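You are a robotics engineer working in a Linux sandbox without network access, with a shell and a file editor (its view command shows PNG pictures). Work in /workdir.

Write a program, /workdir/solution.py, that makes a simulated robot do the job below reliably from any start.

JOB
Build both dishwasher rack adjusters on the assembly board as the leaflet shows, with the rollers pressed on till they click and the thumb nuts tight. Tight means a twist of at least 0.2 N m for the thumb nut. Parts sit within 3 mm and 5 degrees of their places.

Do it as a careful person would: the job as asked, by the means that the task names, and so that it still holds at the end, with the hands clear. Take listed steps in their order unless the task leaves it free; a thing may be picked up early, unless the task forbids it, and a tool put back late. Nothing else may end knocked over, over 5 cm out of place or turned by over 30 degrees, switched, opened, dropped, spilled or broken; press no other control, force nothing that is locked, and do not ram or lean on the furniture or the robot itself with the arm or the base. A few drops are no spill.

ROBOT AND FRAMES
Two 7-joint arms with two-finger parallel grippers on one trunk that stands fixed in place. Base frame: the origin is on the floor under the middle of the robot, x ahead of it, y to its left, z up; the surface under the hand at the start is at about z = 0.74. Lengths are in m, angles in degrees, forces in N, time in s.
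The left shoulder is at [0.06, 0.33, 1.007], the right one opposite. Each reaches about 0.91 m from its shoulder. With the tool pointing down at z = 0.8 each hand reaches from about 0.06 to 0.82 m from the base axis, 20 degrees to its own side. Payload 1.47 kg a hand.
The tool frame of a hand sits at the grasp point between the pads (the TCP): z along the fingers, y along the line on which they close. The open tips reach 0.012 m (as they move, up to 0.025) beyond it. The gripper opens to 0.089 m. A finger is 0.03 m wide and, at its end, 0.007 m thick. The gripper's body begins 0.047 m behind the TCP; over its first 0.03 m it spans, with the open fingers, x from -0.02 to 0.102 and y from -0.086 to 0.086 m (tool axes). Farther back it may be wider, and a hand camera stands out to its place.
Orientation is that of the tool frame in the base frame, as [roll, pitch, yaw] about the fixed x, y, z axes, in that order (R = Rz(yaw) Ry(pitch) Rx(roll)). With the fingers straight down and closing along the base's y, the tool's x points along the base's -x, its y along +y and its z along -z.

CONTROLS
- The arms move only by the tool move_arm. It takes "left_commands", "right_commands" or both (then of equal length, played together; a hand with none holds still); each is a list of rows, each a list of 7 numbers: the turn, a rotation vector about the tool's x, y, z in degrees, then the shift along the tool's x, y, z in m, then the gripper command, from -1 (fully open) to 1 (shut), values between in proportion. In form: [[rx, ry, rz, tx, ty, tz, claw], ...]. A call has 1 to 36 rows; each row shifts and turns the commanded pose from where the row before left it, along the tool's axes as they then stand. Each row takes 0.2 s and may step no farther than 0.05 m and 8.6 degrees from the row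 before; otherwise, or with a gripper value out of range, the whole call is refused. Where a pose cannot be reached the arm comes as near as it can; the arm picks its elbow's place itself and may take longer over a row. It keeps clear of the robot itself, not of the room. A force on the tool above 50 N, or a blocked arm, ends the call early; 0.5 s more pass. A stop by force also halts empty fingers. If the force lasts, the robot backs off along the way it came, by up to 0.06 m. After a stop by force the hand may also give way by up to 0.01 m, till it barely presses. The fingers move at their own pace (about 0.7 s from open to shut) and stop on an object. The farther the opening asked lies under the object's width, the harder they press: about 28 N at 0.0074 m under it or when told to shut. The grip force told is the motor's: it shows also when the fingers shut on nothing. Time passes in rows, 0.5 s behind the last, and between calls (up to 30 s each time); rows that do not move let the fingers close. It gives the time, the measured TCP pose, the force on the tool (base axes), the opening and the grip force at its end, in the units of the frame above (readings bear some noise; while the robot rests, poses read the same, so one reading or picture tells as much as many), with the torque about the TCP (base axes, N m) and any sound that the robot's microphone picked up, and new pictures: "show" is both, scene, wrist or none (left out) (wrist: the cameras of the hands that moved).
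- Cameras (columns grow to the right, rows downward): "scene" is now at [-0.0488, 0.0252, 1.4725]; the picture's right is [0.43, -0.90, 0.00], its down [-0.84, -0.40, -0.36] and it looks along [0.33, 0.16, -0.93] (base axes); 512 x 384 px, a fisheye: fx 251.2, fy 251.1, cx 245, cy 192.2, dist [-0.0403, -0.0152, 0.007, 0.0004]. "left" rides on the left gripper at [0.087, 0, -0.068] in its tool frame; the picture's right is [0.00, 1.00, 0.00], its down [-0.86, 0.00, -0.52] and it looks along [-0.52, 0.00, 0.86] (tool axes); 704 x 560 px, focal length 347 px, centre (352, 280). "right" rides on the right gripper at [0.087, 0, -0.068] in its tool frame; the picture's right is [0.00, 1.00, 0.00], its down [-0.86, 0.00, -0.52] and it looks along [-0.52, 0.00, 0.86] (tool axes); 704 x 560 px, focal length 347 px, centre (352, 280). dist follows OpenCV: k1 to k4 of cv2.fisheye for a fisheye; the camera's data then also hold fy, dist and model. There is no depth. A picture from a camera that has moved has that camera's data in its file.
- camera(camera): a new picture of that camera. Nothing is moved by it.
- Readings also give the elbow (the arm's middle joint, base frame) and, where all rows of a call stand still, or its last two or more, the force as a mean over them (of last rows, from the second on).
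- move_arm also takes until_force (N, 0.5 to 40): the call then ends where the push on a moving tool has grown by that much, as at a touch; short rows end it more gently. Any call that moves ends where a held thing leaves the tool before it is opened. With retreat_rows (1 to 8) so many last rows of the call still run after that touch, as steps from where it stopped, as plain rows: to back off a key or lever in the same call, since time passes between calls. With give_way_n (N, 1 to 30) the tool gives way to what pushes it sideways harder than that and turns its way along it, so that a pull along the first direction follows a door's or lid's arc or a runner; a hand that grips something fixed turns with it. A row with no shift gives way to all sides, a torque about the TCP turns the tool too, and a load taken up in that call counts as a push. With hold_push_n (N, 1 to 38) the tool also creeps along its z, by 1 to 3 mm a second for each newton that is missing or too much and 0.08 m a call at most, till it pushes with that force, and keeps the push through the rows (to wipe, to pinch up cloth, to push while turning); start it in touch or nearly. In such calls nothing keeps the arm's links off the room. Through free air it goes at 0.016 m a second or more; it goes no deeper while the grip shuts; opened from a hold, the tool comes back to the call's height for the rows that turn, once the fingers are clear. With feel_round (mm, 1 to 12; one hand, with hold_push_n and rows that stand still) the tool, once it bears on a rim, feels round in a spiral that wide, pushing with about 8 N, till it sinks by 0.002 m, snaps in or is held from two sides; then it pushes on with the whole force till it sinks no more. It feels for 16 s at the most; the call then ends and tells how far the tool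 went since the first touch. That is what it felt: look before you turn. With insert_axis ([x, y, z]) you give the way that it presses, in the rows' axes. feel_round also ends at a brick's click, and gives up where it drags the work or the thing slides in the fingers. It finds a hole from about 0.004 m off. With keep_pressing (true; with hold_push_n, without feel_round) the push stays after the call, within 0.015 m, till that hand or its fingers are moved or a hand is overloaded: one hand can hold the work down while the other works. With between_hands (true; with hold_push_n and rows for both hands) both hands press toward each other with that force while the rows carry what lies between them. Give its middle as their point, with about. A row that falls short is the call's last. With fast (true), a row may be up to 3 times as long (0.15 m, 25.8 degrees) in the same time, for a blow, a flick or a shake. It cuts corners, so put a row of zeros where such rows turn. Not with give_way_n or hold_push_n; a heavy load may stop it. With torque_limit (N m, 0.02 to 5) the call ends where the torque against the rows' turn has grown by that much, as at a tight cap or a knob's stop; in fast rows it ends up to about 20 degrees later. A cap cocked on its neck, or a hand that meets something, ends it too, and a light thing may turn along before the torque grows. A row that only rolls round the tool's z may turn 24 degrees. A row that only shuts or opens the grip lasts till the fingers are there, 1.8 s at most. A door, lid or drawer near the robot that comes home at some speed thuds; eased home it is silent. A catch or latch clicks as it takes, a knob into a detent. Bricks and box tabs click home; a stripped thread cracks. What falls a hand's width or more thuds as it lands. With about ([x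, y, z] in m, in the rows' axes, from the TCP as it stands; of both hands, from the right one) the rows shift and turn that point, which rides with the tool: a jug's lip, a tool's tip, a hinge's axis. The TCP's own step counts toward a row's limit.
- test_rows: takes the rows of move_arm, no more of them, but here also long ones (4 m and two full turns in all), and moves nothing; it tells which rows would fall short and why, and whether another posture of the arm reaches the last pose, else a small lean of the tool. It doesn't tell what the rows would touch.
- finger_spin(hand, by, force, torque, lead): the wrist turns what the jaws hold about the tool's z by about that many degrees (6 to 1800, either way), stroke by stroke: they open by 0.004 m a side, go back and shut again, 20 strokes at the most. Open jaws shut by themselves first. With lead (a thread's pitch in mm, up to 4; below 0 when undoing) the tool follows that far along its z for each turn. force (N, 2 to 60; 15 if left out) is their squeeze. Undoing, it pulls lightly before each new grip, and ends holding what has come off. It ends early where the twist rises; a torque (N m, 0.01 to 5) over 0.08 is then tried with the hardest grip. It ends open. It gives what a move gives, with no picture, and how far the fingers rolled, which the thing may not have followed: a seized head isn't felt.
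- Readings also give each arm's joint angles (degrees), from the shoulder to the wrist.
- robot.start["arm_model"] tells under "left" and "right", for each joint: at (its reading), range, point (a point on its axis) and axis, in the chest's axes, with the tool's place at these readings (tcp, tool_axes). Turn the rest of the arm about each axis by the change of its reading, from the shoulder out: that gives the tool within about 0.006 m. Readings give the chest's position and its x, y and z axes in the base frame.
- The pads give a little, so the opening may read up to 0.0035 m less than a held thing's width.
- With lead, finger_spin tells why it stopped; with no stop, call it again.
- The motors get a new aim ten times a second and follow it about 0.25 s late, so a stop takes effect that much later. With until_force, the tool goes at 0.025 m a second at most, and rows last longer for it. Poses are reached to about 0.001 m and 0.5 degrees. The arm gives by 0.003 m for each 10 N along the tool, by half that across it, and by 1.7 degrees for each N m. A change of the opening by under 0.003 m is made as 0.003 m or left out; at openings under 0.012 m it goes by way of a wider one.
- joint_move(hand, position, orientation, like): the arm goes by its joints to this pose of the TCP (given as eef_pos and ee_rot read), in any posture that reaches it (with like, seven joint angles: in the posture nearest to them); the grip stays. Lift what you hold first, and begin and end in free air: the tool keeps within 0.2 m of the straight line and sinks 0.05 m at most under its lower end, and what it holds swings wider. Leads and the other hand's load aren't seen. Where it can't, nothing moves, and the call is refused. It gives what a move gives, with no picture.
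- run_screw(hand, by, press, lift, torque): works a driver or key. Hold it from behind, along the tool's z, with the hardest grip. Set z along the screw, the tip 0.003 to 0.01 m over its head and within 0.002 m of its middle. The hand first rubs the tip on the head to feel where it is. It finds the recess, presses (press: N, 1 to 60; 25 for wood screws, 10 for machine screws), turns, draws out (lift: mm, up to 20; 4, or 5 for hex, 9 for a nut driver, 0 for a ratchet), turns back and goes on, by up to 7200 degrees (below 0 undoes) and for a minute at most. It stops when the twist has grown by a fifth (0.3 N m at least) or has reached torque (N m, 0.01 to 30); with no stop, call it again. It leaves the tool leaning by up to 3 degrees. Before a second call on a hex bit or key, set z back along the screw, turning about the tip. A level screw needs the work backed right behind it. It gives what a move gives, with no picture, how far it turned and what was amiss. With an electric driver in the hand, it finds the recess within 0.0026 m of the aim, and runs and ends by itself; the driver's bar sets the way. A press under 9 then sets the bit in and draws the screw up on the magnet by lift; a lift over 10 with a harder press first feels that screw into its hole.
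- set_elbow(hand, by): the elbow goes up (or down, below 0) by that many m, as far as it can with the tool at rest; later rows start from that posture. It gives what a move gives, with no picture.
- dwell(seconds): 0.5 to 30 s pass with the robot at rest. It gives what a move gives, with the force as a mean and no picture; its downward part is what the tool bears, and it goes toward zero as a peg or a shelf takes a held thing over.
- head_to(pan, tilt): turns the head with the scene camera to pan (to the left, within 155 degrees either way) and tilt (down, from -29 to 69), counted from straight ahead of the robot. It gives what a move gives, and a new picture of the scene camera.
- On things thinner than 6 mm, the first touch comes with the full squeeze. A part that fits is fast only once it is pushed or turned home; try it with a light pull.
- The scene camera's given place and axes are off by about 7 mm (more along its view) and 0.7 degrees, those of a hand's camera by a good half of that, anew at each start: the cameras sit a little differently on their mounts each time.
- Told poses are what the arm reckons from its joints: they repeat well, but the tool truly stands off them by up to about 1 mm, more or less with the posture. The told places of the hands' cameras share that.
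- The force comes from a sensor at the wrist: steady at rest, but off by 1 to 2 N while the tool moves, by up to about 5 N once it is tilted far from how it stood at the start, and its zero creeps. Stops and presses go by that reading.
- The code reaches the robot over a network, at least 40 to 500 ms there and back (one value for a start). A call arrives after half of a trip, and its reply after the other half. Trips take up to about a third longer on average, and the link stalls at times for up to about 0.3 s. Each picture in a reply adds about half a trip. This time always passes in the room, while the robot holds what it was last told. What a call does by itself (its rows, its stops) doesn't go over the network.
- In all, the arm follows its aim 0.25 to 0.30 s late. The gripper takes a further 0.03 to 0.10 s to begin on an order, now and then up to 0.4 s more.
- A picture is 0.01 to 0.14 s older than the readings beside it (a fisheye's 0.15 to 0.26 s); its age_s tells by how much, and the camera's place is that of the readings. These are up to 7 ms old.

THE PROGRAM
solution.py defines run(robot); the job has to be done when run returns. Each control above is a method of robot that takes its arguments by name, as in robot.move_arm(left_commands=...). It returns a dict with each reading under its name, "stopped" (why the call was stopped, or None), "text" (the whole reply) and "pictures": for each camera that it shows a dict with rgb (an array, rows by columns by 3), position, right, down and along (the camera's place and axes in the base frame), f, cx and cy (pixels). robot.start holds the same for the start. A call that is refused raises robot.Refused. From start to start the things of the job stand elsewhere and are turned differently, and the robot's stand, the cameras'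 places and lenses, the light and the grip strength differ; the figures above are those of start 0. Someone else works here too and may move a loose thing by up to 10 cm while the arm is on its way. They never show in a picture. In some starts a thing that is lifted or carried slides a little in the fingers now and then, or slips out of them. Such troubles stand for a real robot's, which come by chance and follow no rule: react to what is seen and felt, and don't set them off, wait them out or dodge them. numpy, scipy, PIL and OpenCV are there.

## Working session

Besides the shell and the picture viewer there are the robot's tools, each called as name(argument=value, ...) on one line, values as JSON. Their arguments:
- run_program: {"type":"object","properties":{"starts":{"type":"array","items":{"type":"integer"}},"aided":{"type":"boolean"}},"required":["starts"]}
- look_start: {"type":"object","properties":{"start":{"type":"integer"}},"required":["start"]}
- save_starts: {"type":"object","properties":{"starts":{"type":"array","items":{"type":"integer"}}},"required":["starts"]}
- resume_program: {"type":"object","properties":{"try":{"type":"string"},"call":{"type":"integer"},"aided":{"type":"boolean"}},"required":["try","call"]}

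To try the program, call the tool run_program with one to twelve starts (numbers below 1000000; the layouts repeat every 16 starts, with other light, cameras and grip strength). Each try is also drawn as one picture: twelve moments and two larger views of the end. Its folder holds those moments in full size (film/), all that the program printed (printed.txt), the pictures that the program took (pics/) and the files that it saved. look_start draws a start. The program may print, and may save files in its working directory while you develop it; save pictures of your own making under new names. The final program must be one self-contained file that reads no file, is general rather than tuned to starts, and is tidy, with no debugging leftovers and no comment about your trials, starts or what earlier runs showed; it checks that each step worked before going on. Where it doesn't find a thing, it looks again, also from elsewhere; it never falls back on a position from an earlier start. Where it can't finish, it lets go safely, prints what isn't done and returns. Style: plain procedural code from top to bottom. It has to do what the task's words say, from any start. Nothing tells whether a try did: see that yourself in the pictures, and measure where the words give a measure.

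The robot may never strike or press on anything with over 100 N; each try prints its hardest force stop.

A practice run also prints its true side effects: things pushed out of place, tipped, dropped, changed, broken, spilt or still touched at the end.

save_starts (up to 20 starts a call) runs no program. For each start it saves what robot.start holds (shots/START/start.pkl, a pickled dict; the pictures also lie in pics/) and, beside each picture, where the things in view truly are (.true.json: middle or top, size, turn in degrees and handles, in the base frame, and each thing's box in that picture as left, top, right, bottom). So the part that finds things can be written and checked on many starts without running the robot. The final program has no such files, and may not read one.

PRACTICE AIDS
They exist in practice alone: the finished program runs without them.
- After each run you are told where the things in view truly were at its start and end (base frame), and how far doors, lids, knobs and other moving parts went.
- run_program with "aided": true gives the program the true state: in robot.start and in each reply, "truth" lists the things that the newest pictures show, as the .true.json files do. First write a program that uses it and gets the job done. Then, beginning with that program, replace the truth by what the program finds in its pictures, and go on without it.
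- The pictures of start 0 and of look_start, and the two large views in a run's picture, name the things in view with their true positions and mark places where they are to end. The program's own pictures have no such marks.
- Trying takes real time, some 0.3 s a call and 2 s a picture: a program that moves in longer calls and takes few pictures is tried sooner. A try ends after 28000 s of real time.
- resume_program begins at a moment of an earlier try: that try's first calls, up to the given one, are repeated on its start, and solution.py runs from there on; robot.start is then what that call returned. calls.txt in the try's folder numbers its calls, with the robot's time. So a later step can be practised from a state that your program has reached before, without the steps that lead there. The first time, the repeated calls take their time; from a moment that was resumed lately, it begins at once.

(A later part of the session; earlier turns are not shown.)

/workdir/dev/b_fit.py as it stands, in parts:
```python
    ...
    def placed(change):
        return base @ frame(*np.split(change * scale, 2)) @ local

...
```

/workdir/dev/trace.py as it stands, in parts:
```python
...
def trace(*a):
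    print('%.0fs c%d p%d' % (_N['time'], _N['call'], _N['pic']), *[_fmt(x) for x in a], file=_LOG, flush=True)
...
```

```bash
cd /workdir/runs; p(){ echo "=== $1"; awk -v a=$2 -v b=$3 '{n=substr($2,2)+0} n>=a&&n<=b' 024_start$1/trace.txt | grep -v "candidate\|steer\|examining\|plan " | cut -c1-150; }; p 16 280 290; p 16 500 511; p 17 255 268; p 18 180 193; p 20 185 214;  p 20 512 571; p 21 226 240; p 23 430 477; p 25 146 158; p 25 220 231
```

```text
=== 16
531s c282 p56 hauled cover 0.012 [0.54 0.25 0.04]
531s c283 p57   held cover 0.865 0.8726 0.1746 [0.07 0.29 0.10]
531s c283 p57   board 0.8788 [-0.18 0.17 0.01] 0.03804
531s c283 p57   station 0.9623 0.9509 [0.00 0.04 0.05] [0.05 -0.06 -0.07] 0.005715
538s c285 p57 lower True [0.35 0.38 1.15] [0.4000 0.5000 0.8000] []
539s c286 p57 down cover [0.35 0.38 0.15] [0.2700 0.4200 0.7300]
544s c290 p58   board 0.8768 [0.20 -0.05 -0.09] 0.02547
544s c290 p58   station 0.8738 0.888 [0.02 -0.03 0.01] [0.03 -0.05 -0.11] -0.01257
544s c290 p58 placed cover 0.9021 0.9223 [0.67 0.25 0.06] [0.27 -0.07 0.05]
544s c290 p58 === begin left nut
544s c290 p58 ## restock nut
=== 16
998s c502 p87   board 0.9073 [-0.01 -0.44 0.13] -0.03195
998s c502 p87   station 0.8262 0.7953 [-0.00 0.02 0.07] [0.07 0.22 0.17] 0.4023
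998s c502 p87 placed slider 0.9541 0.7923 [0.29 0.22 0.14] [0.14 -0.01 0.46]
998s c502 p87 === begin right pawl
1006s c505 p88 seen pawl [-0.03 0.41 0.00] 0.5164
1011s c508 p88 lower False [-0.48 -0.77 0.44] [0.10 -1.10 -1.60] []
1012s c509 p88 shut 0.0075 21.5 [-0.10 -1.10 0.91] [-33.7, 52.0, 38.9, 85.5, -40.7, 46.1, 17.8]
1015s c511 p88 ## restock pawl
=== 17
519s c255 p53 lower False [0.4951 0.3390 0.8348] [-0.80 -0.10 1.50] []
519s c255 p53 down button [0.50 0.34 -0.17] [-0.80 -0.10 1.50]
524s c259 p54   board 0.687 [0.22 0.18 -0.03] 0.03348
524s c259 p54   station 0.7845 0.8535 [0.02 -0.05 -0.01] [0.17 -0.80 -0.16] 1.362
524s c259 p54 placed button 0.6351 0.9759 [-0.25 0.26 -0.30] [0.05 -0.03 0.00]
524s c259 p54 === begin left cover
532s c262 p55 seen cover [0.02 0.08 0.00] 0.03992
538s c265 p55 lower True [0.14 0.23 8.72] [-0.70 -0.10 -0.20] []
542s c268 p55 ## restock cover
=== 18
338s c182 p38 !! move_arm stopped in row 20 (right hand): the force on the tool changed by as much as was asked; the commanded pose now lies on the ro
338s c182 p38 lower True [1.01 0.51 29.60] [0.40 0.20 2.10] ['heard: snap']
339s c183 p38 pressed snap [0.31 0.21 -0.20] [0.69 0.28 2.29]
340s c184 p38 === begin left slider
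347s c187 p39 seen slider [0.00 -0.12 0.00] -0.1153
352s c190 p39 lower False [-0.31 -0.44 -0.55] [0.10 -0.10 -0.10] []
353s c191 p39 shut 0 21.2 [0.27 0.24 0.09] [-41.5, 48.8, 41.6, 94.1, -43.0, 43.4, 18.8]
356s c193 p39 ## restock slider
=== 20
319s c185 p38 lower False [0.78 0.02 3.33] [0.80 -0.20 3.70] []
323s c187 p38 lower False [0.88 -0.18 3.33] [0.50 0.10 3.80] []
328s c190 p39   held roller 0.7763 0.68 0.151 [-0.14 0.06 -0.00]
328s c190 p39   board 0.8922 [-0.54 -0.35 0.00] -0.1719
328s c190 p39   station 0.8575 0.8605 [0.01 0.01 0.01] [0.17 0.26 -0.18] -1.499
333s c192 p39 lower True [0.36 -0.25 3.13] [0.70 -0.70 0.40] []
338s c195 p39 lower True [0.36 0.05 3.13] [0.60 -0.50 0.50] []
342s c198 p39 lower False [0.56 0.05 3.03] [0.60 -0.30 3.70] []
346s c200 p39 lower False [0.46 -0.05 3.03] [0.90 -0.30 3.70] []
349s c202 p39 lower False [0.56 0.15 3.03] [0.40 -0.10 4.10] []
353s c204 p39 lower False [0.86 0.05 3.23] [0.70 -0.20 4.30] []
357s c206 p39 ## not in roller 0.0301 False
357s c206 p39 release roller 0.2861 10.16 10.16 -1.238e-15 [10.00 0.00 7.36]
364s c209 p39 hauled roller 0.0301 [0.16 -0.35 -0.37]
368s c211 p39 lower True [0.66 0.27 9.53] [0.20 -0.40 0.30] []
372s c214 p39 ## restock roller
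=== 20
913s c512 p87 lower False [0.12 0.71 1.24] [-0.40 -1.20 1.40] []
913s c512 p87 down slider [0.12 0.71 0.24] [-0.40 -1.20 1.40]
917s c516 p88   board 0.904 [-0.22 -0.09 -0.03] 0.0009146
917s c516 p88   station 0.86 0.8444 [-0.00 0.02 0.01] [-0.04 0.13 -0.06] -1.039
917s c516 p88 placed slider 0.9731 0.85 [0.41 0.42 -0.35] [0.25 -0.12 0.19]
917s c516 p88 === begin right pawl
923s c519 p89 seen pawl [-0.11 0.05 0.00] -0.2114
927s c522 p89 lower False [0.24 0.14 0.25] [0.00 -0.70 -0.20] []
928s c523 p89 shut 0.0077 28.2 [-0.29 -0.27 2.02] [-37.1, 54.4, 44.1, 84.7, -45.6, 48.4, 19.3]
931s c525 p89 ## restock pawl
953s c537 p93 examined pawl 3 1.2 [0.7184 -0.3808 0.7545] [0.7265 -0.3811 0.7467] 13.15 -0.4746
953s c537 p93 pinch pawl 0.01292 8.538e-07 0.2847 0.0403 [0.7197 -0.3772 0.7723]
969s c542 p93 lower False [-0.52 0.45 0.20] [0.30 -0.20 -0.40] []
970s c543 p93 shut 0.0221 27.9 [0.38 -0.40 -0.20] [-34.3, 62.9, 49.9, 72.1, -48.1, 65.7, 18.3]
970s c543 p93 release pawl 0.2845 9.295 9.295 -1.133e-15 [10.00 0.00 10.12]
977s c546 p93 hauled pawl 0.0221 [-0.07 -0.35 -0.19]
981s c548 p93 lower True [-0.04 0.08 8.20] [0.30 -0.80 0.30] []
1003s c562 p97 examined pawl 3 1.689 [0.6756 -0.2991 0.7545] [0.6859 -0.3003 0.7460] 1.023 8.595
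1014s c565 p98 seen pawl [0.22 0.54 0.00] 0.8923
1019s c568 p98 lower False [0.19 0.95 0.35] [0.30 -0.70 0.00] []
1020s c569 p98 shut 0.008 27.7 [-0.02 -0.41 1.89] [-36.1, 48.6, 46.8, 97.5, -48.0, 44.1, 22.0]
1022s c571 p98 ## restock pawl
=== 21
371s c227 p46   board 0.8903 [-0.18 0.11 -0.49] -0.00338
371s c227 p46   station 0.8429 0.8257 [0.02 0.00 -0.02] [0.06 0.12 -0.19] 0.4237
371s c227 p46 placed spring 0.9036 0.8304 [-0.21 0.58 -0.32] [-0.03 -0.04 0.00]
371s c227 p46 === begin left pawl
376s c230 p47 seen pawl [0.49 -0.32 0.00] -0.2518
380s c233 p47 lower False [0.82 0.22 -0.31] [-0.10 0.20 0.00] []
381s c234 p47 shut 0.014 25 [-0.14 0.33 -0.07] [-9.9, 56.7, 31.1, 74.3, -40.3, 44.0, 32.6]
381s c235 p48 gripped 0.4818 [-0.65 -0.92 0.00] [0.00 -0.00 -0.56]
386s c238 p48 hauled pawl 0.014 [-0.12 0.13 -0.32]
386s c239 p49   held pawl 0.4818 0.3897 0.9555 [-0.03 0.10 0.12]
386s c239 p49 ## slid 0.4015 [-0.89 -0.87 -0.25] [-0.11 0.59 0.11]
386s c239 p49   board 0.7447 [-0.01 -0.03 -0.08] -0.04094
386s c239 p49   station 0.8214 0.7718 [-0.07 0.04 0.05] [-0.15 0.09 -0.07] 0.3786
386s c239 p49 ## not in pawl 0.014 False
386s c239 p49 release pawl 0.2813 15.24 15.24 -1.845e-15 [-70.00 70.00 7.01]
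=== 23
865s c431 p79 lower True [1.00 -0.13 3.57] [0.80 0.60 1.10] []
870s c434 p79 lower False [0.60 0.27 3.07] [0.90 0.30 4.00] []
874s c436 p79 lower False [0.80 0.37 2.77] [1.50 0.70 3.80] []
874s c436 p79 down slider [0.80 0.37 1.77] [1.50 0.70 3.80]
879s c440 p80   board 0.8252 [0.16 0.00 0.32] -0.03424
879s c440 p80   station 0.8225 0.7992 [0.06 0.03 0.08] [0.51 0.15 0.18] -0.4516
879s c440 p80 placed slider 0.8934 0.805 [-0.05 0.15 0.35] [0.07 -0.26 0.17]
879s c440 p80 === begin right pawl
879s c440 p80 ## restock pawl
904s c452 p84 examined pawl 3 1.43 [0.8185 -0.3222 0.7536] [0.8236 -0.3315 0.7444] 2.397 -46.29
904s c452 p84 pinch pawl 6.547 30 -46.31 0.03879 [0.8188 -0.3194 0.7849]
920s c457 p84 lower False [0.08 0.03 -0.43] [0.80 0.60 0.60] []
921s c458 p84 shut 0.0084 25.7 [0.31 0.91 0.50] [-9.1, 64.8, 29.5, 58.8, -63.7, 55.0, 83.0]
921s c458 p84 release pawl 0.2844 28.59 28.59 -3.358e-15 [10.00 -0.00 7.38]
928s c461 p84 hauled pawl 0.0079 [1.02 0.59 0.30]
933s c463 p84 lower True [-0.18 -0.66 8.33] [0.60 0.80 0.60] []
958s c477 p88 examined pawl 3 1.548 [0.6774 -0.2230 0.7536] [0.6873 -0.2265 0.7444] 0.9998 -4.17
=== 25
249s c146 p32 === begin right roller
256s c149 p33 seen roller [0.13 0.25 0.00] -9.925e-11
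261s c152 p33 lower False [0.07 -0.10 0.59] [-0.20 -0.20 -0.30] []
262s c153 p33 shut 0.0299 27.8 [-0.38 -0.26 -0.21] [-29.8, 37.8, 43.2, 115.6, -57.1, 31.2, 52.3]
262s c154 p34 gripped 0.8345 [-0.26 0.94 -0.01] [-0.00 0.01 -0.00]
268s c157 p34 hauled roller 0.0297 [-0.2000 -0.2000 -0.7900]
268s c158 p35   held roller 0.8345 0.7857 0.9297 [0.17 -0.24 0.00]
268s c158 p35 ## slid 0.8071 [-0.55 -0.54 0.19] [0.39 -0.58 -0.00]
268s c158 p35   board 0.8922 [-0.24 -0.12 0.21] 0.1054
268s c158 p35   station 0.8509 0.8414 [-0.01 0.03 0.03] [-0.09 0.42 0.04] -0.1425
268s c158 p35 ## not in roller 0.0297 False
268s c158 p35 release roller 0.2844 14.82 14.82 -1.795e-15 [10.00 -0.00 7.21]
=== 25
379s c221 p45 lower True [0.37 -0.44 2.58] [0.40 -1.80 -0.50] []
380s c222 p45 down roller [0.37 -0.44 1.58] [-0.07 -1.47 -0.54]
388s c226 p45 !! move_arm stopped in row 19 (right hand): the force on the tool changed by as much as was asked; the commanded pose now lies on the ro
388s c226 p45 lower True [1.14 -0.35 29.63] [-0.30 -0.70 1.00] ['heard: snap']
389s c227 p45 pressed snap [0.44 -0.65 -0.17] [0.55 -0.64 1.62]
390s c228 p45 === begin left slider
396s c231 p46 gone slider 0
396s c231 p46 ## restock slider
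```

```bash
cd /workdir/runs; ls 024_start25/film | head -20; python -c "
from PIL import Image
im=Image.open('024_start25/film.png'); print(im.size)"
```

```text
00_0s.png
01_47s.png
02_86s.png
03_142s.png
04_220s.png
05_310s.png
06_473s.png
07_617s.png
08_761s.png
09_937s.png
10_1099s.png
11_1303s.png
(1280, 1000)
```

View /workdir/runs/024_start25/film.png

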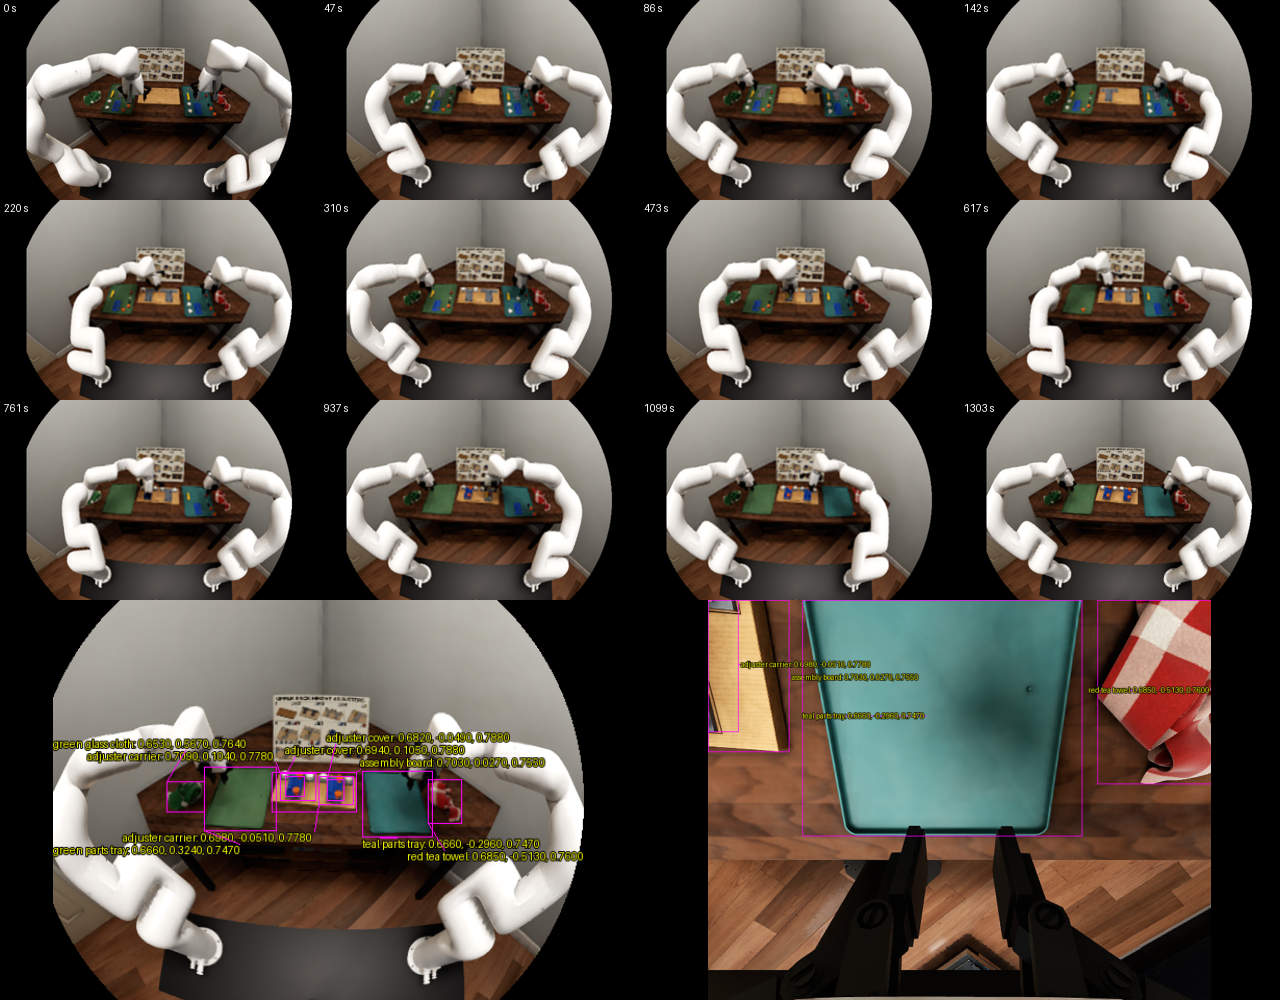

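```bash
cd /workdir/runs; sed -n '/=== begin left nut/,/=== begin right slider/p' 024_start25/trace.txt | grep -E "===|stroke|  board|twists|square|steer" | sed 's/\[-\?[0-9.]*, .*//' | cut -c1-140 | head -90
```

```text
560s c339 p70 === begin left nut
568s c344 p71   steer [-0.5268 0.2693 -0.7569] [-0.00 -0.20 0.20]
577s c351 p73   board 0.8894 [0.08 0.07 -0.17] 0.01419
579s c352 p73   steer [-0.32 -0.02 -0.29] [0.07 0.03 -0.07]
582s c354 p73 strokes 10 55 -90
585s c357 p74   board 0.9568 [0.23 0.06 -0.06] -0.0005403
589s c358 p74   stroke 0.4029 False [-3.03 0.64 2.49] 0.01137 0.026 [-1.27 -0.53 -0.30] 
595s c360 p74   stroke 0.8058 False [-4.19 0.22 2.96] 0.01534 0.026 [-1.17 -0.83 -0.30] 
599s c362 p75   board 0.9337 [0.32 -0.14 -0.00] -0.07771
603s c363 p75   stroke 1.209 False [-7.20 0.19 4.07] 0.001125 0.026 [-1.34 -1.58 0.10] 
609s c365 p75   stroke 1.613 False [-6.14 -1.57 2.90] 0.0209 0.0255 [-1.33 -1.48 0.01] 
613s c367 p76   board 0.9368 [0.02 0.11 0.03] -0.02575
617s c368 p76   stroke 2.017 False [-6.48 -1.66 3.23] 0.02233 0.0253 [-1.05 -1.37 0.01] 
623s c370 p76   stroke 2.421 False [-7.14 -1.66 4.25] -0.00283 0.0253 [-0.55 -0.87 0.12] 
627s c372 p77   board 0.9753 [0.95 0.52 -0.05] -0.2866
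630s c373 p77   stroke 2.825 False [-6.00 -2.75 2.42] 0.01322 0.0255 [-0.07 -0.69 0.02] 
637s c375 p77   stroke 3.229 False [-5.94 -2.08 3.09] 0.007098 0.026 [0.24 0.11 0.42] 
640s c377 p78   board 0.9643 [1.58 0.83 0.01] -0.3881
644s c378 p78   stroke 3.633 False [-6.26 -1.96 2.77] 0.006958 0.026 [0.57 -0.06 0.03] 
651s c380 p78   stroke 4.037 False [-5.91 -2.20 2.13] 0.01664 0.026 [0.47 0.14 0.33] 
654s c382 p79   board 0.9694 [1.75 0.41 0.01] -0.531
658s c383 p79   stroke 4.441 False [-6.60 -1.45 4.19] 0.01852 0.0255 [0.02 -0.22 0.54] 
665s c385 p79   stroke 4.845 False [-5.79 -3.30 3.63] -0.01492 0.0253 [-0.39 -0.42 0.44] 
668s c387 p80   board 0.9746 [1.02 0.41 0.00] -0.3898
672s c388 p80   stroke 5.25 False [-7.25 -3.68 4.33] 0.01086 0.0253 [-0.71 -0.62 0.44] 
678s c390 p80   stroke 5.654 False [-7.00 -4.30 4.30] 0.02447 0.0255 [0.03 -1.02 0.75] 
682s c392 p81   board 0.9657 [1.28 0.78 0.05] -0.2772
686s c393 p81   stroke 6.03 True [3.40 -1.30 0.90] -0.117 0.0253 [0.84 0.49 1.15] 
688s c395 p82   board 0.9093 [2.49 1.65 -0.09] -0.7121
700s c404 p82 twists -0.008547 [0.00 0.21 0.12 0.21 0.26 0.24 0.23 0.18] 27.8 [0.31 0.03 1.11]
700s c404 p82   stroke 6.107 True [0.31 0.03 1.11] 0.1695 0.026 [-0.66 -0.55 -0.00] 
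706s c407 p82 === begin left nut
712s c411 p83   steer [0.01 0.29 -0.11] [0.10 0.10 0.00]
721s c418 p85   board 0.6313 [-0.55 -0.31 -0.11] -0.0674
722s c419 p85   steer [0.66 -0.14 0.44] [-0.02 -0.04 0.02]
726s c421 p85 strokes 0 90 -90
729s c424 p86   board 0.9252 [0.42 0.26 -0.39] -0.03496
733s c425 p86   stroke 0.5011 False [-2.94 -0.32 1.39] 0.01807 0.026 [-0.46 -0.71 -0.59] 
740s c427 p86   stroke 1.002 False [-3.07 -0.67 2.44] 0.00882 0.026 [-0.56 -0.51 -0.49] 
746s c429 p86   stroke 1.503 False [-2.38 -0.98 2.67] 0.0001417 0.026 [-0.16 -0.01 -0.19] 
753s c431 p86   stroke 2.004 False [-2.80 -0.50 2.60] -0.01068 0.026 [-0.36 -0.31 -0.28] 
756s c433 p87   board 0.8937 [0.63 0.10 -0.30] -0.1102
761s c434 p87   stroke 2.505 False [-4.81 -0.36 3.12] 0.01537 0.026 [-1.47 -1.07 -0.18] 
768s c436 p87   stroke 3.006 False [-6.10 -1.00 3.00] 0.01282 0.026 [0.03 -1.17 -0.08] 
775s c438 p87   stroke 3.507 False [-4.70 -0.79 3.78] 0.01418 0.026 [-0.37 0.83 0.42] 
782s c440 p87   stroke 4.007 False [-6.20 1.72 4.24] 0.004563 0.026 [0.03 0.73 -0.08] 
786s c442 p88   board 0.8734 [0.94 0.16 -0.19] -0.3498
791s c443 p88   stroke 4.508 False [-8.20 0.73 4.42] 0.01373 0.026 [-1.60 -0.62 -0.08] 
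798s c445 p88   stroke 5.009 False [-6.65 0.61 3.84] 0.0207 0.026 [0.30 0.08 0.02] 
805s c447 p88   stroke 5.51 False [-6.81 1.26 3.79] 0.02103 0.026 [0.40 0.08 0.12] 
813s c449 p88   stroke 6.011 False [-6.18 -0.05 3.24] 0.03981 0.026 [1.10 -0.02 0.42] 
816s c451 p89   board 0.8845 [2.00 0.45 -0.22] -0.6065
819s c452 p89   stroke 6.036 True [-0.50 -2.00 1.10] -0.1263 0.026 [-2.22 -1.41 1.11] 
821s c454 p90   board 0.9 [-0.26 -0.01 -0.26] -0.04706
839s c468 p90 twists -0.01005 [0.00 0.08 0.09 0.11 0.17 0.10 0.10 0.21 0.15 0.21 0.22 0.29 0.28] 27.7 [-0.76 3.08 0.89]
839s c468 p90   stroke 6.168 True [-0.76 3.08 0.89] 0.2709 0.0253 [0.1927 0.4039 0.7128] 
842s c471 p91   board 0.789 [0.23 -0.08 -0.11] 0.118
842s c471 p91 square [0.11 -1.24 0.00]
847s c475 p91   steer [0.10 -0.34 -0.60] [0.10 0.20 -0.08]
850s c478 p92   board 0.7613 [-0.20 0.15 -0.14] -0.02059
850s c478 p92 square [-0.19 -0.38 0.00]
854s c480 p92 === begin right slider
```

```bash
cd /workdir/runs; cat > /tmp/st.py <<'E'
import re,glob,sys,collections
import numpy as np
np.set_printoptions(precision=2,suppress=True,linewidth=200)
def nums(s): return [float(x) for x in re.findall(r'-?\d+\.?\d*(?:e-?\d+)?',s)]
down=collections.defaultdict(list); placed=collections.defaultdict(list); held=collections.defaultdict(list); tw=[]; lowers=collections.defaultdict(list); gr=collections.defaultdict(list); shut=collections.defaultdict(list)
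for d in sorted(glob.glob(sys.argv[1]+'_*')):
    t=[];n=0;cur=None; sq=[]
    for l in open(d+'/trace.txt'):
        w=l.split(' ',3)
        if len(w)<4: continue
        s=w[3].strip()
        if s.startswith('=== begin'): cur=s.split()[-1]
        if s.startswith('held'): held[s.split()[1]].append(nums(s)); n=0
        if s.startswith('lower'): n+=1
        if s.startswith('shut'): shut[cur].append(nums(s)[0]*1000)
        if s.startswith('down'): down[s.split()[1]].append(nums(s)); lowers[s.split()[1]].append(n)
        if s.startswith('placed'): placed[s.split()[1]].append(nums(s))
        if s.startswith('twists'): t.append(round(max(nums(s[s.index('['):s.index(']')])),2))
        if s.startswith('square'): sq.append(round(float(np.hypot(*nums(s)[:2])),1))
    print(d,t,'sq',sq)
for k in down:
    a=np.array(down[k]); print(k,'down z',a[:,2].min(),np.median(a[:,2]),a[:,2].max(),'lowers',dict(collections.Counter(lowers[k])),'shut',np.percentile(shut[k],[0,10,50,100]))
    h=np.array(held[k]); print('   held sup0',np.percentile(h[:,0],[0,10,50]),'sup',np.percentile(h[:,1],[0,10,50]),'moved',np.percentile(h[:,2],[50,90,100]))
    if k in placed:
        p=np.array(placed[k]); print('   placed sup',p[:,0].min(),'col',p[:,1].min(),'min',p[:,2:].min(0),'max',p[:,2:].max(0))
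E
python /tmp/st.py 024; cp /tmp/st.py /workdir/dev/st.py
```

```text
024_start16 [0.22, 0.24, 0.24, 0.25, 0.26, 0.26] sq [3.2, 1.0, 3.6, 0.3]
024_start17 [0.36, 0.38, 0.3, 0.26] sq [1.4, 0.9, 1.5, 0.5]
024_start18 [0.17, 0.27, 0.28, 0.26, 0.28] sq [3.6, 0.9, 0.1]
024_start20 [0.32, 0.28, 0.33, 0.33] sq [3.8, 0.6, 1.6, 1.8, 1.1]
024_start21 [0.26, 0.26, 0.28, 0.27] sq [0.5, 3.4, 0.4]
024_start22 [0.27, 0.29, 0.3, 0.32] sq [4.2, 0.5, 0.7]
024_start23 [0.26, 0.31, 0.19, 0.31, 0.31] sq [4.6, 0.7, 3.1, 0.5]
024_start24 [0.23, 0.3, 0.29, 0.32, 0.28] sq [0.6, 3.6, 0.9]
024_start25 [0.26, 0.29, 0.31, 0.31] sq [1.2, 0.4, 3.8, 0.7]
024_start26 [0.34, 0.25, 0.29, 0.27] sq [1.7, 0.6, 2.1, 1.1]
024_start27 [0.25, 0.27, 0.25, 0.27] sq [1.0, 1.4, 0.1]
024_start28 [0.29, 0.29, 0.22, 0.25, 0.31] sq [3.3, 0.5, 0.1]
carrier down z -0.39 -0.05 0.26 lowers {2: 12, 1: 12} shut [10.7 10.7 10.8 10.9]
   held sup0 [0.69 0.73 0.8 ] sup [0.67 0.78 0.86] moved [0.07 0.12 0.14]
   placed sup 0.7683 col 0.7035 min [-0.61 -0.5  -0.64 -0.27 -0.17 -0.75] max [0.42 1.48 0.54 0.55 0.29 0.28]
roller down z 0.25 1.29 1.93 lowers {2: 32, 1: 10, 5: 2, 7: 1, 4: 1, 3: 2} shut [29.2 29.9 30.  30.1]
   held sup0 [0.74 0.78 0.85] sup [0.6  0.7  0.81] moved [0.08 0.15 0.93]
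slider down z -0.6 0.135 1.77 lowers {2: 7, 1: 14, 3: 2, 5: 1} shut [ 0.   18.34 18.4  18.7 ]
   held sup0 [0.8  0.81 0.86] sup [0.76 0.79 0.85] moved [0.07 0.12 0.42]
   placed sup 0.8367 col 0.7575 min [-0.92 -0.3  -0.88 -0.03 -0.44 -0.32] max [0.41 0.62 0.54 0.55 0.23 0.67]
spring down z 10.56 11.489999999999998 12.17 lowers {1: 22, 2: 2} shut [11.2 11.8 12.  12.1]
   held sup0 [0.55 0.63 0.76] sup [0.58 0.64 0.72] moved [0.18 0.34 0.41]
   placed sup 0.6667 col 0.7551 min [-0.73 -0.91 -0.69 -0.26 -0.04  0.  ] max [0.65 1.16 0.58 0.36 0.24 0.  ]
pawl down z 5.71 6.4 7.16 lowers {2: 17, 1: 6, 3: 1} shut [ 7.5  8.  14.  22.1]
   held sup0 [0.38 0.46 0.66] sup [0.39 0.56 0.69] moved [0.15 0.69 0.96]
   placed sup 0.8431 col 0.6076 min [-0.81 -0.44 -0.37 -0.56 -0.47 -2.44] max [0.18 0.5  0.89 0.16 0.31 2.18]
button down z -0.6 -0.065 0.44 lowers {1: 17, 2: 7} shut [14.7 14.7 14.8 14.9]
   held sup0 [0.17 0.3  0.42] sup [0.21 0.25 0.41] moved [0.18 0.45 0.7 ]
   placed sup 0.5 col 0.8562 min [-0.39 -0.51 -0.99 -0.06 -0.09  0.  ] max [0.41 0.62 0.11 0.3  0.32 0.  ]
cover down z -0.38 0.08 0.61 lowers {1: 24} shut [11.8 11.9 12.  12.1]
   held sup0 [0.62 0.67 0.78] sup [0.43 0.72 0.8 ] moved [0.18 0.32 0.67]
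   placed sup 0.8164 col 0.8456 min [-0.39 -0.71 -0.45 -0.42 -0.45 -0.19] max [0.75 0.8  1.28 0.68 0.45 0.39]
nut down z 5.69 6.29 8.21 lowers {1: 47, 2: 1} shut [25.5 25.9 26.  26.1]
   held sup0 [0.56 0.66 0.75] sup [0.48 0.55 0.68] moved [0.1  0.17 0.61]
```

```bash
cd /workdir/runs; cat > /tmp/sk.py <<'E'
import re,glob,sys,collections
import numpy as np
def nums(s): return [float(x) for x in re.findall(r'-?\d+\.?\d*(?:e-?\d+)?',s)]
for d in sorted(glob.glob(sys.argv[1]+'_*'))[:int(sys.argv[2])]:
    rows=None
    def out():
        if rows:
            a=np.array(rows); f=lambda v:'(%.1f %.1f)'%tuple(v)
            print(d[4:],head,'F',' '.join(f(a[i,1:3]) for i in (0,1,3,len(a)//2,-2)),' E',' '.join(f(a[i,6:8]) for i in (0,len(a)//2)),'drift',np.round(drift,1))
    for l in open(d+'/trace.txt'):
        s=l.split(' ',3)[-1].strip()
        if s.startswith('=== '): out(); rows=None; hand=s.split()[2] if 'begin' in s else ''
        if s.startswith('strokes'): rows=[]; head=hand[0]+' '+s[8:].ljust(11); drift=np.zeros(3)
        elif s.startswith('stroke') and 'False' in s: rows.append(nums(s)[:9])
        elif s.startswith('board') and rows is not None: n=nums(s); drift+=(n[1],n[2],n[4])
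E
python /tmp/sk.py 024 8; python /tmp/sk.py 022 4; cp /tmp/sk.py ../dev/
```

```text
start16 l 5 45 -90    F (-2.4 0.0) (-2.8 0.1) (-4.3 0.6) (-4.5 -2.8) (-5.2 -3.2)  E (-0.5 -0.3) (-0.4 -0.8) drift [ 0.9  0.1 -0.3]
start16 l 0 90 -90    F (-3.5 -0.4) (-2.2 -1.6) (-3.5 0.1) (-6.2 -0.9) (-6.1 -1.1)  E (-0.3 -0.4) (-0.5 -0.7) drift [ 1.1  0.6 -0.4]
start16 r 10 90 -55   F (0.4 -3.8) (-2.9 -4.6) (-1.2 -6.2) (1.2 -8.1) (0.3 -9.4)  E (0.2 -1.6) (0.3 -0.6) drift [-1.4  2.  -0.3]
start16 r 0 90 -90    F (0.7 -3.0) (0.2 -2.8) (-0.6 -2.9) (-2.8 -4.5) (-6.1 -7.1)  E (0.3 -1.0) (-0.2 -0.2) drift [-0.   0.1 -0.2]
start17 l 25 10 -65   F (-1.1 2.1) (-1.2 2.8) (-3.4 5.6) (-3.9 7.6) (0.6 4.3)  E (0.8 1.4) (0.4 -0.3) drift [-3.1 -9.9 -0.4]
start17 l 5 35 -90    F (-1.3 0.4) (-0.4 1.7) (-0.5 0.5) (1.9 0.9) (3.1 2.2)  E (0.7 0.1) (0.5 0.3) drift [-0.9 -0.4 -0. ]
start17 r 10 90 -70   F (0.4 1.0) (0.8 2.0) (-3.4 2.2) (-4.7 2.7) (-4.6 4.1)  E (-0.0 0.3) (-0.3 0.8) drift [ 1.1 -1.4  0.1]
start17 r 0 90 -90    F (-0.8 -0.3) (-0.2 -0.4) (-1.7 -1.0) (-4.3 -0.1) (-3.8 -0.1)  E (-0.2 -0.5) (-0.0 -0.3) drift [ 0.1 -0.1  0.4]
start18 l 5 50 -90    F (-0.6 2.4) (0.4 2.4) (1.8 2.2) (3.3 6.3) (1.6 7.0)  E (0.6 0.5) (0.8 1.8) drift [-2.  -2.2  0.1]
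start18 l 0 90 -90    F (3.1 0.0) (3.1 0.4) (2.2 0.3) (2.8 0.7) (4.5 0.5)  E (0.8 0.3) (0.2 0.6) drift [-3.2  0.3  0.4]
start18 r 5 90 -55    F (-0.8 0.2) (-1.9 -0.3) (-3.3 0.1) (-2.1 0.0) (-0.3 2.5)  E (-0.1 0.1) (-0.1 0.1) drift [ 0.9 -0.   0.1]
start18 r 0 90 -90    F (-1.7 0.1) (-0.9 0.3) (-0.9 -0.0) (-3.3 -0.1) (-5.9 -1.0)  E (-0.3 0.3) (-0.3 -0.3) drift [ 0.6  0.1 -0.1]
start20 l 5 55 -90    F (3.6 0.3) (4.7 -0.3) (4.0 0.7) (4.6 0.5) (4.8 -0.7)  E (0.9 0.8) (-0.1 -0.1) drift [-3.5  1.2  1.1]
start20 l 0 90 -90    F (3.5 -0.9) (3.1 -0.8) (3.5 -1.1) (3.2 -1.6) (3.1 -1.2)  E (1.1 -0.2) (-0.3 -0.2) drift [-3.   1.3  0.8]
start20 r 5 90 -55    F (-0.2 2.3) (-0.9 1.2) (1.4 2.5) (0.7 5.2) (0.8 5.4)  E (0.2 0.8) (-0.6 1.1) drift [ 0.2 -1.3 -0.3]
start20 r 0 90 -90    F (0.6 -0.1) (0.2 -0.2) (-1.1 -0.8) (-1.5 -0.8) (-0.5 -0.4)  E (0.1 -0.3) (0.4 -0.4) drift [-0.7  0.  -0.1]
start21 l 25 30 -80   F (-3.6 1.2) (-3.2 0.5) (-4.2 1.3) (-5.1 0.4) (-5.1 1.6)  E (-0.6 -0.0) (-0.4 0.3) drift [ 5.6 -2.5 -1.9]
start21 l 0 90 -90    F (-0.4 0.4) (-2.1 0.4) (-2.6 -0.8) (-6.8 1.1) (-6.3 1.1)  E (-0.2 -0.0) (-0.5 -0.1) drift [ 2.6 -0.3 -0.8]
start21 r 15 75 -40   F (-1.1 -1.6) (-2.8 -1.2) (-3.6 -4.6) (-3.6 -7.2) (-1.7 -8.4)  E (-0.2 -0.2) (-0.3 0.2) drift [2.  4.6 0.5]
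start21 r 0 90 -90    F (-4.4 -3.0) (-4.6 -1.4) (-5.7 -0.9) (-7.6 -2.9) (-7.9 -4.2)  E (-1.1 -0.7) (0.4 -0.6) drift [2.3 0.8 0.4]
start22 l 5 50 -90    F (2.8 -0.5) (2.8 0.8) (3.9 1.8) (2.1 1.2) (4.9 0.3)  E (0.9 -0.0) (-0.2 -0.3) drift [-3.4  0.7  0.9]
start22 l 0 90 -90    F (0.4 -0.1) (2.7 -0.3) (1.5 -0.5) (2.8 -1.9) (2.5 -1.1)  E (0.6 -0.1) (0.3 -0.6) drift [-1.2  0.7  0.3]
start22 r 5 90 -55    F (-0.6 0.2) (0.3 1.8) (-1.4 1.6) (-2.7 3.6) (-0.4 4.6)  E (0.3 0.3) (-0.0 0.9) drift [-0.1 -1.3 -0.4]
start22 r 0 90 -90    F (-1.1 -0.6) (-1.6 -0.9) (-0.1 -1.4) (-0.7 -0.5) (-1.6 -0.6)  E (0.4 -0.0) (-0.2 -0.0) drift [-0.4  0.  -0.1]
start23 l 0 90 -90    F (2.3 -1.9) (2.6 -0.9) (2.8 -0.7) (3.1 -0.8) (2.2 -0.7)  E (0.5 -0.5) (-0.1 -0.1) drift [-2.2  0.4  0.7]
start23 l 0 90 -90    F (2.6 -0.5) (1.0 0.0) (-0.2 0.3) (2.7 0.5) (3.1 0.7)  E (0.2 -0.6) (0.2 -0.3) drift [-2.1  0.2  0.7]
start23 r 15 85 -30   F (0.2 0.1) (1.0 1.2) (1.3 1.7) (0.5 4.7) (1.2 5.2)  E (0.2 -0.1) (-0.3 0.5) drift [-0.6 -4.  -0.9]
start23 r 0 90 -90    F (0.5 0.8) (0.8 0.9) (1.1 1.1) (1.3 3.1) (5.2 4.8)  E (-0.1 0.2) (0.6 0.8) drift [-1.1 -0.7 -0.1]
start24 l 0 90 -90    F (-4.5 2.1) (-5.0 1.1) (-4.3 0.8) (-7.7 2.8) (-5.7 2.5)  E (-0.6 0.8) (0.3 0.3) drift [ 3.9 -0.  -1.2]
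start24 l 0 90 -90    F (-5.7 1.1) (-6.0 -1.1) (-8.0 -0.6) (-6.4 -0.2) (-7.9 1.1)  E (-1.3 -1.1) (0.5 0.6) drift [ 4.4  0.1 -1. ]
start24 r 20 85 -35   F (2.9 -2.0) (2.0 -2.8) (0.1 -4.0) (4.4 -5.7) (2.8 -6.5)  E (0.5 -1.1) (-0.0 -1.0) drift [-1.4  5.1 -0.3]
start24 r 0 90 -90    F (-2.2 -2.4) (-0.6 -1.7) (-0.5 0.2) (-4.8 -6.2) (-4.6 -7.3)  E (-0.2 -1.1) (-0.2 -1.1) drift [ 0.9  1.1 -0. ]
start1 l 30 20 -75   F (1.2 -0.8) (1.0 -1.2) (-0.2 -1.1) (-1.0 -1.4) (-1.5 -1.1)  E (-0.2 -1.2) (-1.1 -2.0) drift [-12.8  10.1   5.2]
start1 l 0 90 -90    F (-0.6 -3.0) (-1.4 -1.5) (-1.6 -1.6) (1.9 -2.7) (1.1 -2.0)  E (-0.6 -2.7) (-0.5 -2.0) drift [0.6 0.4 0.1]
start3 l 5 45 -90    F (-0.5 2.4) (-1.0 2.3) (-0.5 2.1) (0.2 3.4) (0.3 2.8)  E (0.3 1.6) (0.9 1.9) drift [-0.  -0.2 -0.1]
start3 l 0 90 -90    F (0.1 0.4) (1.2 -0.4) (1.3 -0.4) (0.1 0.3) (0.1 0.7)  E (0.3 0.7) (0.2 0.1) drift [-0.8  0.2  0.1]
start3 r 5 90 -50    F (0.5 1.8) (-0.6 2.4) (-0.1 2.9) (-0.7 2.6) (-3.5 0.6)  E (-0.0 -0.1) (-0.5 0.9) drift [ 0.7 -0.2  0.1]
start3 r 0 90 -90    F (0.1 0.7) (-0.3 1.2) (0.4 0.9) (-0.6 0.3) (-2.6 0.3)  E (-0.4 0.2) (-0.6 0.5) drift [0.5 0.3 0.1]
```

```bash
cd /workdir/runs; cat > /tmp/lw.py <<'E'
import re,glob,sys,collections
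import numpy as np
def nums(s): return [float(x) for x in re.findall(r'-?\d+\.?\d*(?:e-?\d+)?',s)]
kind=sys.argv[2]
for d in sorted(glob.glob(sys.argv[1]+'_*')):
    on=False; out=[]
    for l in open(d+'/trace.txt'):
        s=l.split(' ',3)[-1].strip()
        if s.startswith('=== begin'): hand=s.split()[2][0]
        if s.startswith('held '+kind): on=True; out.append('| '+hand)
        elif s.startswith('down') or s.startswith('## not in'): on=False
        elif s.startswith('lower') and on: n=nums(s); out.append('%s%.1f(%.1f,%.1f F%.1f,%.1f,%.1f)'%(s[6],n[2],n[0],n[1],n[3],n[4],n[5]))
    print(d[9:],' '.join(out)[:260])
E
python /tmp/lw.py 024 pawl; python /tmp/lw.py 024 roller;  python /tmp/lw.py 024 carrier; cp /tmp/lw.py ../dev
```

```text
16 | l T6.8(0.3,0.4 F0.0,0.2,0.5) F0.1(0.5,0.2 F0.1,0.0,0.3) | r T6.4(-0.0,-0.4 F0.1,-1.0,-1.4) F-0.8(0.4,0.2 F-0.1,-1.2,-1.3)
17 | l F0.0(-0.1,-0.1 F-0.7,0.0,-0.7) | r T6.9(0.4,0.0 F0.0,-0.8,-0.2) F-0.1(0.2,-0.1 F-0.2,-1.2,-0.1)
18 | l T7.2(0.6,0.3 F0.4,0.2,0.6) F-0.2(0.0,-0.3 F0.1,0.2,0.1) | r T7.1(0.6,-0.4 F-0.5,0.4,-0.4) T2.4(-0.2,0.1 F-1.7,0.2,-0.9) F0.7(0.1,0.3 F-3.2,0.2,-0.4)
20 | l T6.4(0.4,-0.6 F-0.1,0.0,-0.3) F0.2(-0.6,-0.2 F0.0,0.2,-0.2) | r F-0.1(-0.5,0.5 F0.6,-0.5,-0.5)
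21 | l | l T6.7(0.1,-0.3 F-0.2,0.4,0.2) F-0.2(0.1,-0.2 F0.0,-0.1,-0.1) | r | r T6.1(0.1,0.0 F-0.7,-0.3,-0.5) F-0.2(0.3,-0.9 F-0.5,-0.2,-0.2)
22 | l F0.1(-0.3,-0.6 F-0.2,-0.3,0.8) | r T6.2(0.2,0.2 F-1.4,-1.0,0.1) F-0.6(0.2,-0.0 F-1.1,-1.2,-0.1)
23 | l F0.3(0.3,-0.3 F0.3,0.3,-0.1) | r T5.8(0.0,-0.1 F1.0,0.8,0.4) F0.4(0.3,0.2 F0.7,0.5,0.4)
24 | l T6.3(0.2,-0.5 F-0.1,-0.4,-0.1) F-0.3(0.2,0.1 F-0.2,-0.1,-0.1) | r T6.0(-0.3,-0.1 F0.3,-0.1,-0.8) F0.0(0.0,-0.0 F0.6,-0.3,-1.0)
25 | l T7.1(0.5,0.1 F0.2,-0.2,0.5) F-0.1(0.1,-0.1 F-2.3,0.3,1.1) | r T6.5(0.4,0.2 F-0.4,-0.3,-0.5) F-0.3(0.9,0.4 F-0.3,-0.5,-0.7)
26 | l T6.0(-0.2,0.2 F-0.2,-0.3,0.8) F0.2(0.0,0.0 F-0.2,-0.1,0.8) | r T6.3(-0.2,0.6 F-0.3,0.1,-0.3) F-0.4(0.2,0.1 F0.0,-0.1,-0.4)
27 | l F0.0(0.4,0.1 F-0.4,-0.5,0.6) | r T6.8(0.3,0.4 F-0.6,-0.2,-0.1) F-0.1(0.1,0.6 F-0.7,0.1,0.2)
28 | l F-0.5(-0.7,-0.0 F0.1,-1.2,-1.0) | r T8.2(0.5,-0.2 F0.9,0.2,0.3) F-0.2(-0.1,0.7 F0.7,0.2,-0.2)
16 | l T12.3(0.7,-0.4 F0.0,0.0,0.3) T2.2(0.5,-0.5 F0.1,0.3,1.1) | l T11.0(0.2,-0.7 F0.2,0.0,0.2) T2.2(0.1,-0.1 F0.2,0.3,0.8) | r T11.1(-0.2,0.3 F-0.4,-1.1,-0.5) F1.6(0.3,0.7 F-0.2,-0.5,1.3) | r T11.4(-0.0,-0.1 F0.0,-1.2,-0.7) T2.2(0.4,-0.1 F-0.2,-1.1,0.0)
17 | l F2.2(0.3,-0.1 F-0.4,0.3,1.6) | l T11.5(0.2,-0.3 F0.1,0.4,-0.7) F1.6(0.3,-0.0 F-0.3,0.1,1.6) | r T11.9(0.3,-0.2 F0.0,0.0,0.3) T2.4(-0.5,-0.1 F-0.2,-0.4,0.4) | r T11.5(0.0,0.2 F0.3,0.2,-0.2) T2.4(0.4,0.4 F0.1,-0.4,-0.1)
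18 | l T11.7(0.3,0.2 F0.0,0.0,-0.1) T1.8(0.2,-0.6 F0.2,-0.1,0.4) | l T11.3(0.3,0.1 F0.0,0.2,0.2) T1.6(0.2,0.0 F0.3,0.2,0.4) | r T2.3(-0.0,-0.5 F-0.1,0.0,0.4) | r T12.3(0.2,-0.1 F-0.1,0.1,-0.1) T2.3(0.4,-0.4 F0.0,0.2,0.8)
20 | l T12.5(-0.6,-0.2 F0.6,0.3,0.5) T2.8(-0.3,0.2 F0.0,0.2,0.7) | l T2.4(-0.1,0.6 F0.3,-0.1,0.3) | r F2.5(0.3,0.1 F-0.7,-0.8,2.4) | r T3.5(0.4,0.1 F0.3,-0.2,0.2) F3.3(0.5,0.0 F0.7,-0.2,3.8) F3.3(0.8,0.2 F-1.2,-1.0,4.3) F3.3(1.3,0.0 F0.3,-0.5,3.8) F3.3(0.8,0.0 F0
21 | l T12.2(-0.3,-0.4 F-0.5,-0.3,0.0) T2.3(-0.1,-0.4 F-0.1,-0.3,0.7) | l T12.7(0.2,-0.4 F-0.3,0.2,0.9) F2.1(0.5,-0.0 F-0.6,0.0,2.6) | r T11.3(-0.3,0.1 F-0.4,0.0,-0.8) T2.5(0.5,-0.1 F-0.9,-0.3,-0.1) | r T12.4(0.2,-0.2 F-0.7,-0.3,-0.4) T2.4(0.5,0.2 F-0.7,0.1,0.1)
22 | l T2.7(0.6,-0.1 F0.0,-0.3,1.5) | l T2.1(0.1,0.1 F0.3,-0.6,1.1) | r T1.8(-0.0,0.3 F-0.4,0.1,0.2) | r T11.8(0.1,-0.3 F-0.4,-0.3,-0.5) T2.2(0.5,0.2 F-0.5,0.1,0.2)
23 | l T12.2(0.4,0.1 F0.1,0.4,-0.6) T2.6(0.6,0.1 F0.5,0.5,0.0) | l T11.6(0.5,0.0 F0.1,0.8,-0.3) T2.2(0.6,-0.1 F0.2,0.7,0.3) | r T6.5(-0.1,-0.4 F0.5,-0.9,-0.2) T2.4(-0.3,-0.3 F0.9,-1.2,0.6) | r T11.4(0.6,0.1 F0.5,0.5,0.1) T2.3(0.1,0.2 F0.9,0.3,0.7)
24 | l T13.1(-0.1,-0.1 F-0.1,-0.2,0.6) T13.0(0.8,-0.2 F-0.2,0.0,1.0) T13.3(0.7,-0.5 F0.0,-0.2,1.1) T13.0(0.8,-0.2 F-0.1,-0.3,1.1) T2.6(-0.1,0.3 F-0.2,-0.2,0.6) | l T12.9(0.6,0.4 F-0.1,-0.2,0.6) T12.9(0.8,-0.1 F-0.2,0.0,1.0) T13.1(0.3,-0.0 F0.0,-0.1,0.8) T13.1(0.4
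25 | l T11.4(-0.4,-0.6 F0.0,-0.2,-0.1) T2.4(0.2,-0.8 F-0.1,-0.8,0.4) | l T12.1(0.6,-0.2 F0.0,0.3,0.1) T11.6(0.2,-0.6 F0.4,-1.2,1.3) T6.5(0.1,-0.8 F-0.1,-1.0,0.2) T2.0(0.8,-0.8 F-0.1,-0.1,1.1) | r | r T11.3(-0.1,0.3 F-0.3,-0.6,-0.4) T1.2(0.3,-0.3 F0.0,-0.8,0.0) | 
26 | l T12.9(0.1,0.4 F0.2,0.3,1.0) T2.5(0.2,-0.5 F0.3,-0.3,1.5) | l T10.6(0.1,0.3 F-0.1,-0.1,0.6) T1.6(0.1,-0.1 F-0.2,-0.1,0.6) | r T11.6(-0.6,0.3 F-0.4,-0.1,0.2) F2.2(0.2,0.6 F-0.5,-0.4,2.8) | r T11.3(-0.1,-0.3 F0.0,-0.1,-0.2) T2.2(0.4,-0.1 F0.0,-0.3,1.0)
27 | l T11.8(0.2,-0.2 F0.0,-0.3,0.2) T2.2(-0.1,-0.5 F-0.3,-0.2,0.7) | l T12.2(-0.3,-0.7 F0.2,-0.5,0.7) T12.1(0.1,-0.7 F-0.1,-1.4,1.4) T7.6(-0.4,-0.4 F-0.2,-0.7,0.0) T4.5(0.1,-0.8 F-0.4,-1.4,-0.2) T2.4(-0.3,-0.7 F0.3,-1.6,1.1) | r T2.5(0.1,0.4 F-0.3,0.6,-0.1) | r 
28 | l T12.1(0.5,-0.3 F-0.1,-0.9,-0.1) T2.2(0.6,0.2 F0.5,-0.6,1.1) | l T11.0(-0.0,0.5 F0.2,-0.9,0.8) F1.6(-0.0,-0.2 F-0.3,-0.8,2.1) | r T11.5(-0.3,0.3 F0.2,-0.3,-0.2) T2.5(-0.0,-0.2 F0.5,0.0,0.9) | r T2.9(0.5,0.3 F0.4,0.1,1.0)
16 | l T9.0(0.2,-0.2 F-0.2,0.0,0.0) F1.0(-0.1,0.1 F0.2,0.2,1.9) | r T8.0(-0.2,0.4 F-0.9,-0.5,-0.7) F1.1(0.1,-0.6 F-0.5,-1.1,2.0)
17 | l F1.1(0.1,0.1 F0.4,-0.6,1.6) | r T8.5(-0.0,0.3 F-0.4,0.0,-0.7) F0.9(-0.4,0.9 F-0.1,-0.4,0.9)
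18 | l F0.9(0.2,0.5 F0.2,-0.1,0.4) | r T8.3(-0.6,0.3 F-0.4,0.1,-0.6) F0.9(-0.5,0.1 F-0.2,-0.1,0.9)
20 | l F1.3(0.3,0.0 F0.1,-0.1,0.8) | r T9.0(0.1,0.5 F-0.5,-0.3,-0.3) F1.0(0.5,0.2 F-0.2,-1.3,1.4)
21 | l T8.7(-0.1,0.0 F-0.6,0.1,-0.9) F1.2(-0.0,0.1 F-0.2,0.2,1.6) | r F0.8(0.3,0.4 F-0.2,-0.2,1.4)
22 | l F0.9(0.4,0.0 F-0.1,-0.7,1.0) | r T0.6(0.4,0.0 F-0.1,-0.4,0.2)
23 | l F1.0(0.5,-0.0 F-0.4,0.6,0.4) | r T8.8(0.3,0.6 F-0.1,0.2,-0.2) F0.7(0.2,0.4 F0.6,0.2,0.0)
24 | l T1.2(-0.1,-0.2 F0.1,-0.1,0.5) | r F0.9(0.4,0.2 F0.3,0.4,1.1)
25 | l T7.0(-0.4,-0.1 F-0.3,-0.1,0.3) F0.6(0.4,0.3 F0.2,0.1,0.6) | r F1.2(-0.0,-0.2 F-0.4,-0.5,1.7)
26 | l T8.2(0.1,-0.6 F0.1,-0.2,-0.3) F0.6(0.4,0.3 F-0.2,-0.1,1.4) | r F1.0(-0.3,-0.4 F-0.3,-0.1,0.8)
27 | l F1.1(-0.3,0.4 F0.5,-0.4,0.9) | r T8.8(0.1,-0.0 F-0.7,0.3,-0.5) F0.8(0.2,-0.3 F-1.5,-0.7,1.5)
28 | l T8.7(0.0,-0.6 F-0.2,-0.5,-0.4) F1.1(0.4,0.3 F0.5,-0.3,-0.1) | r T8.7(-0.3,0.1 F0.1,-0.1,-0.3) F0.9(0.0,-0.4 F0.8,-0.3,0.9)
```

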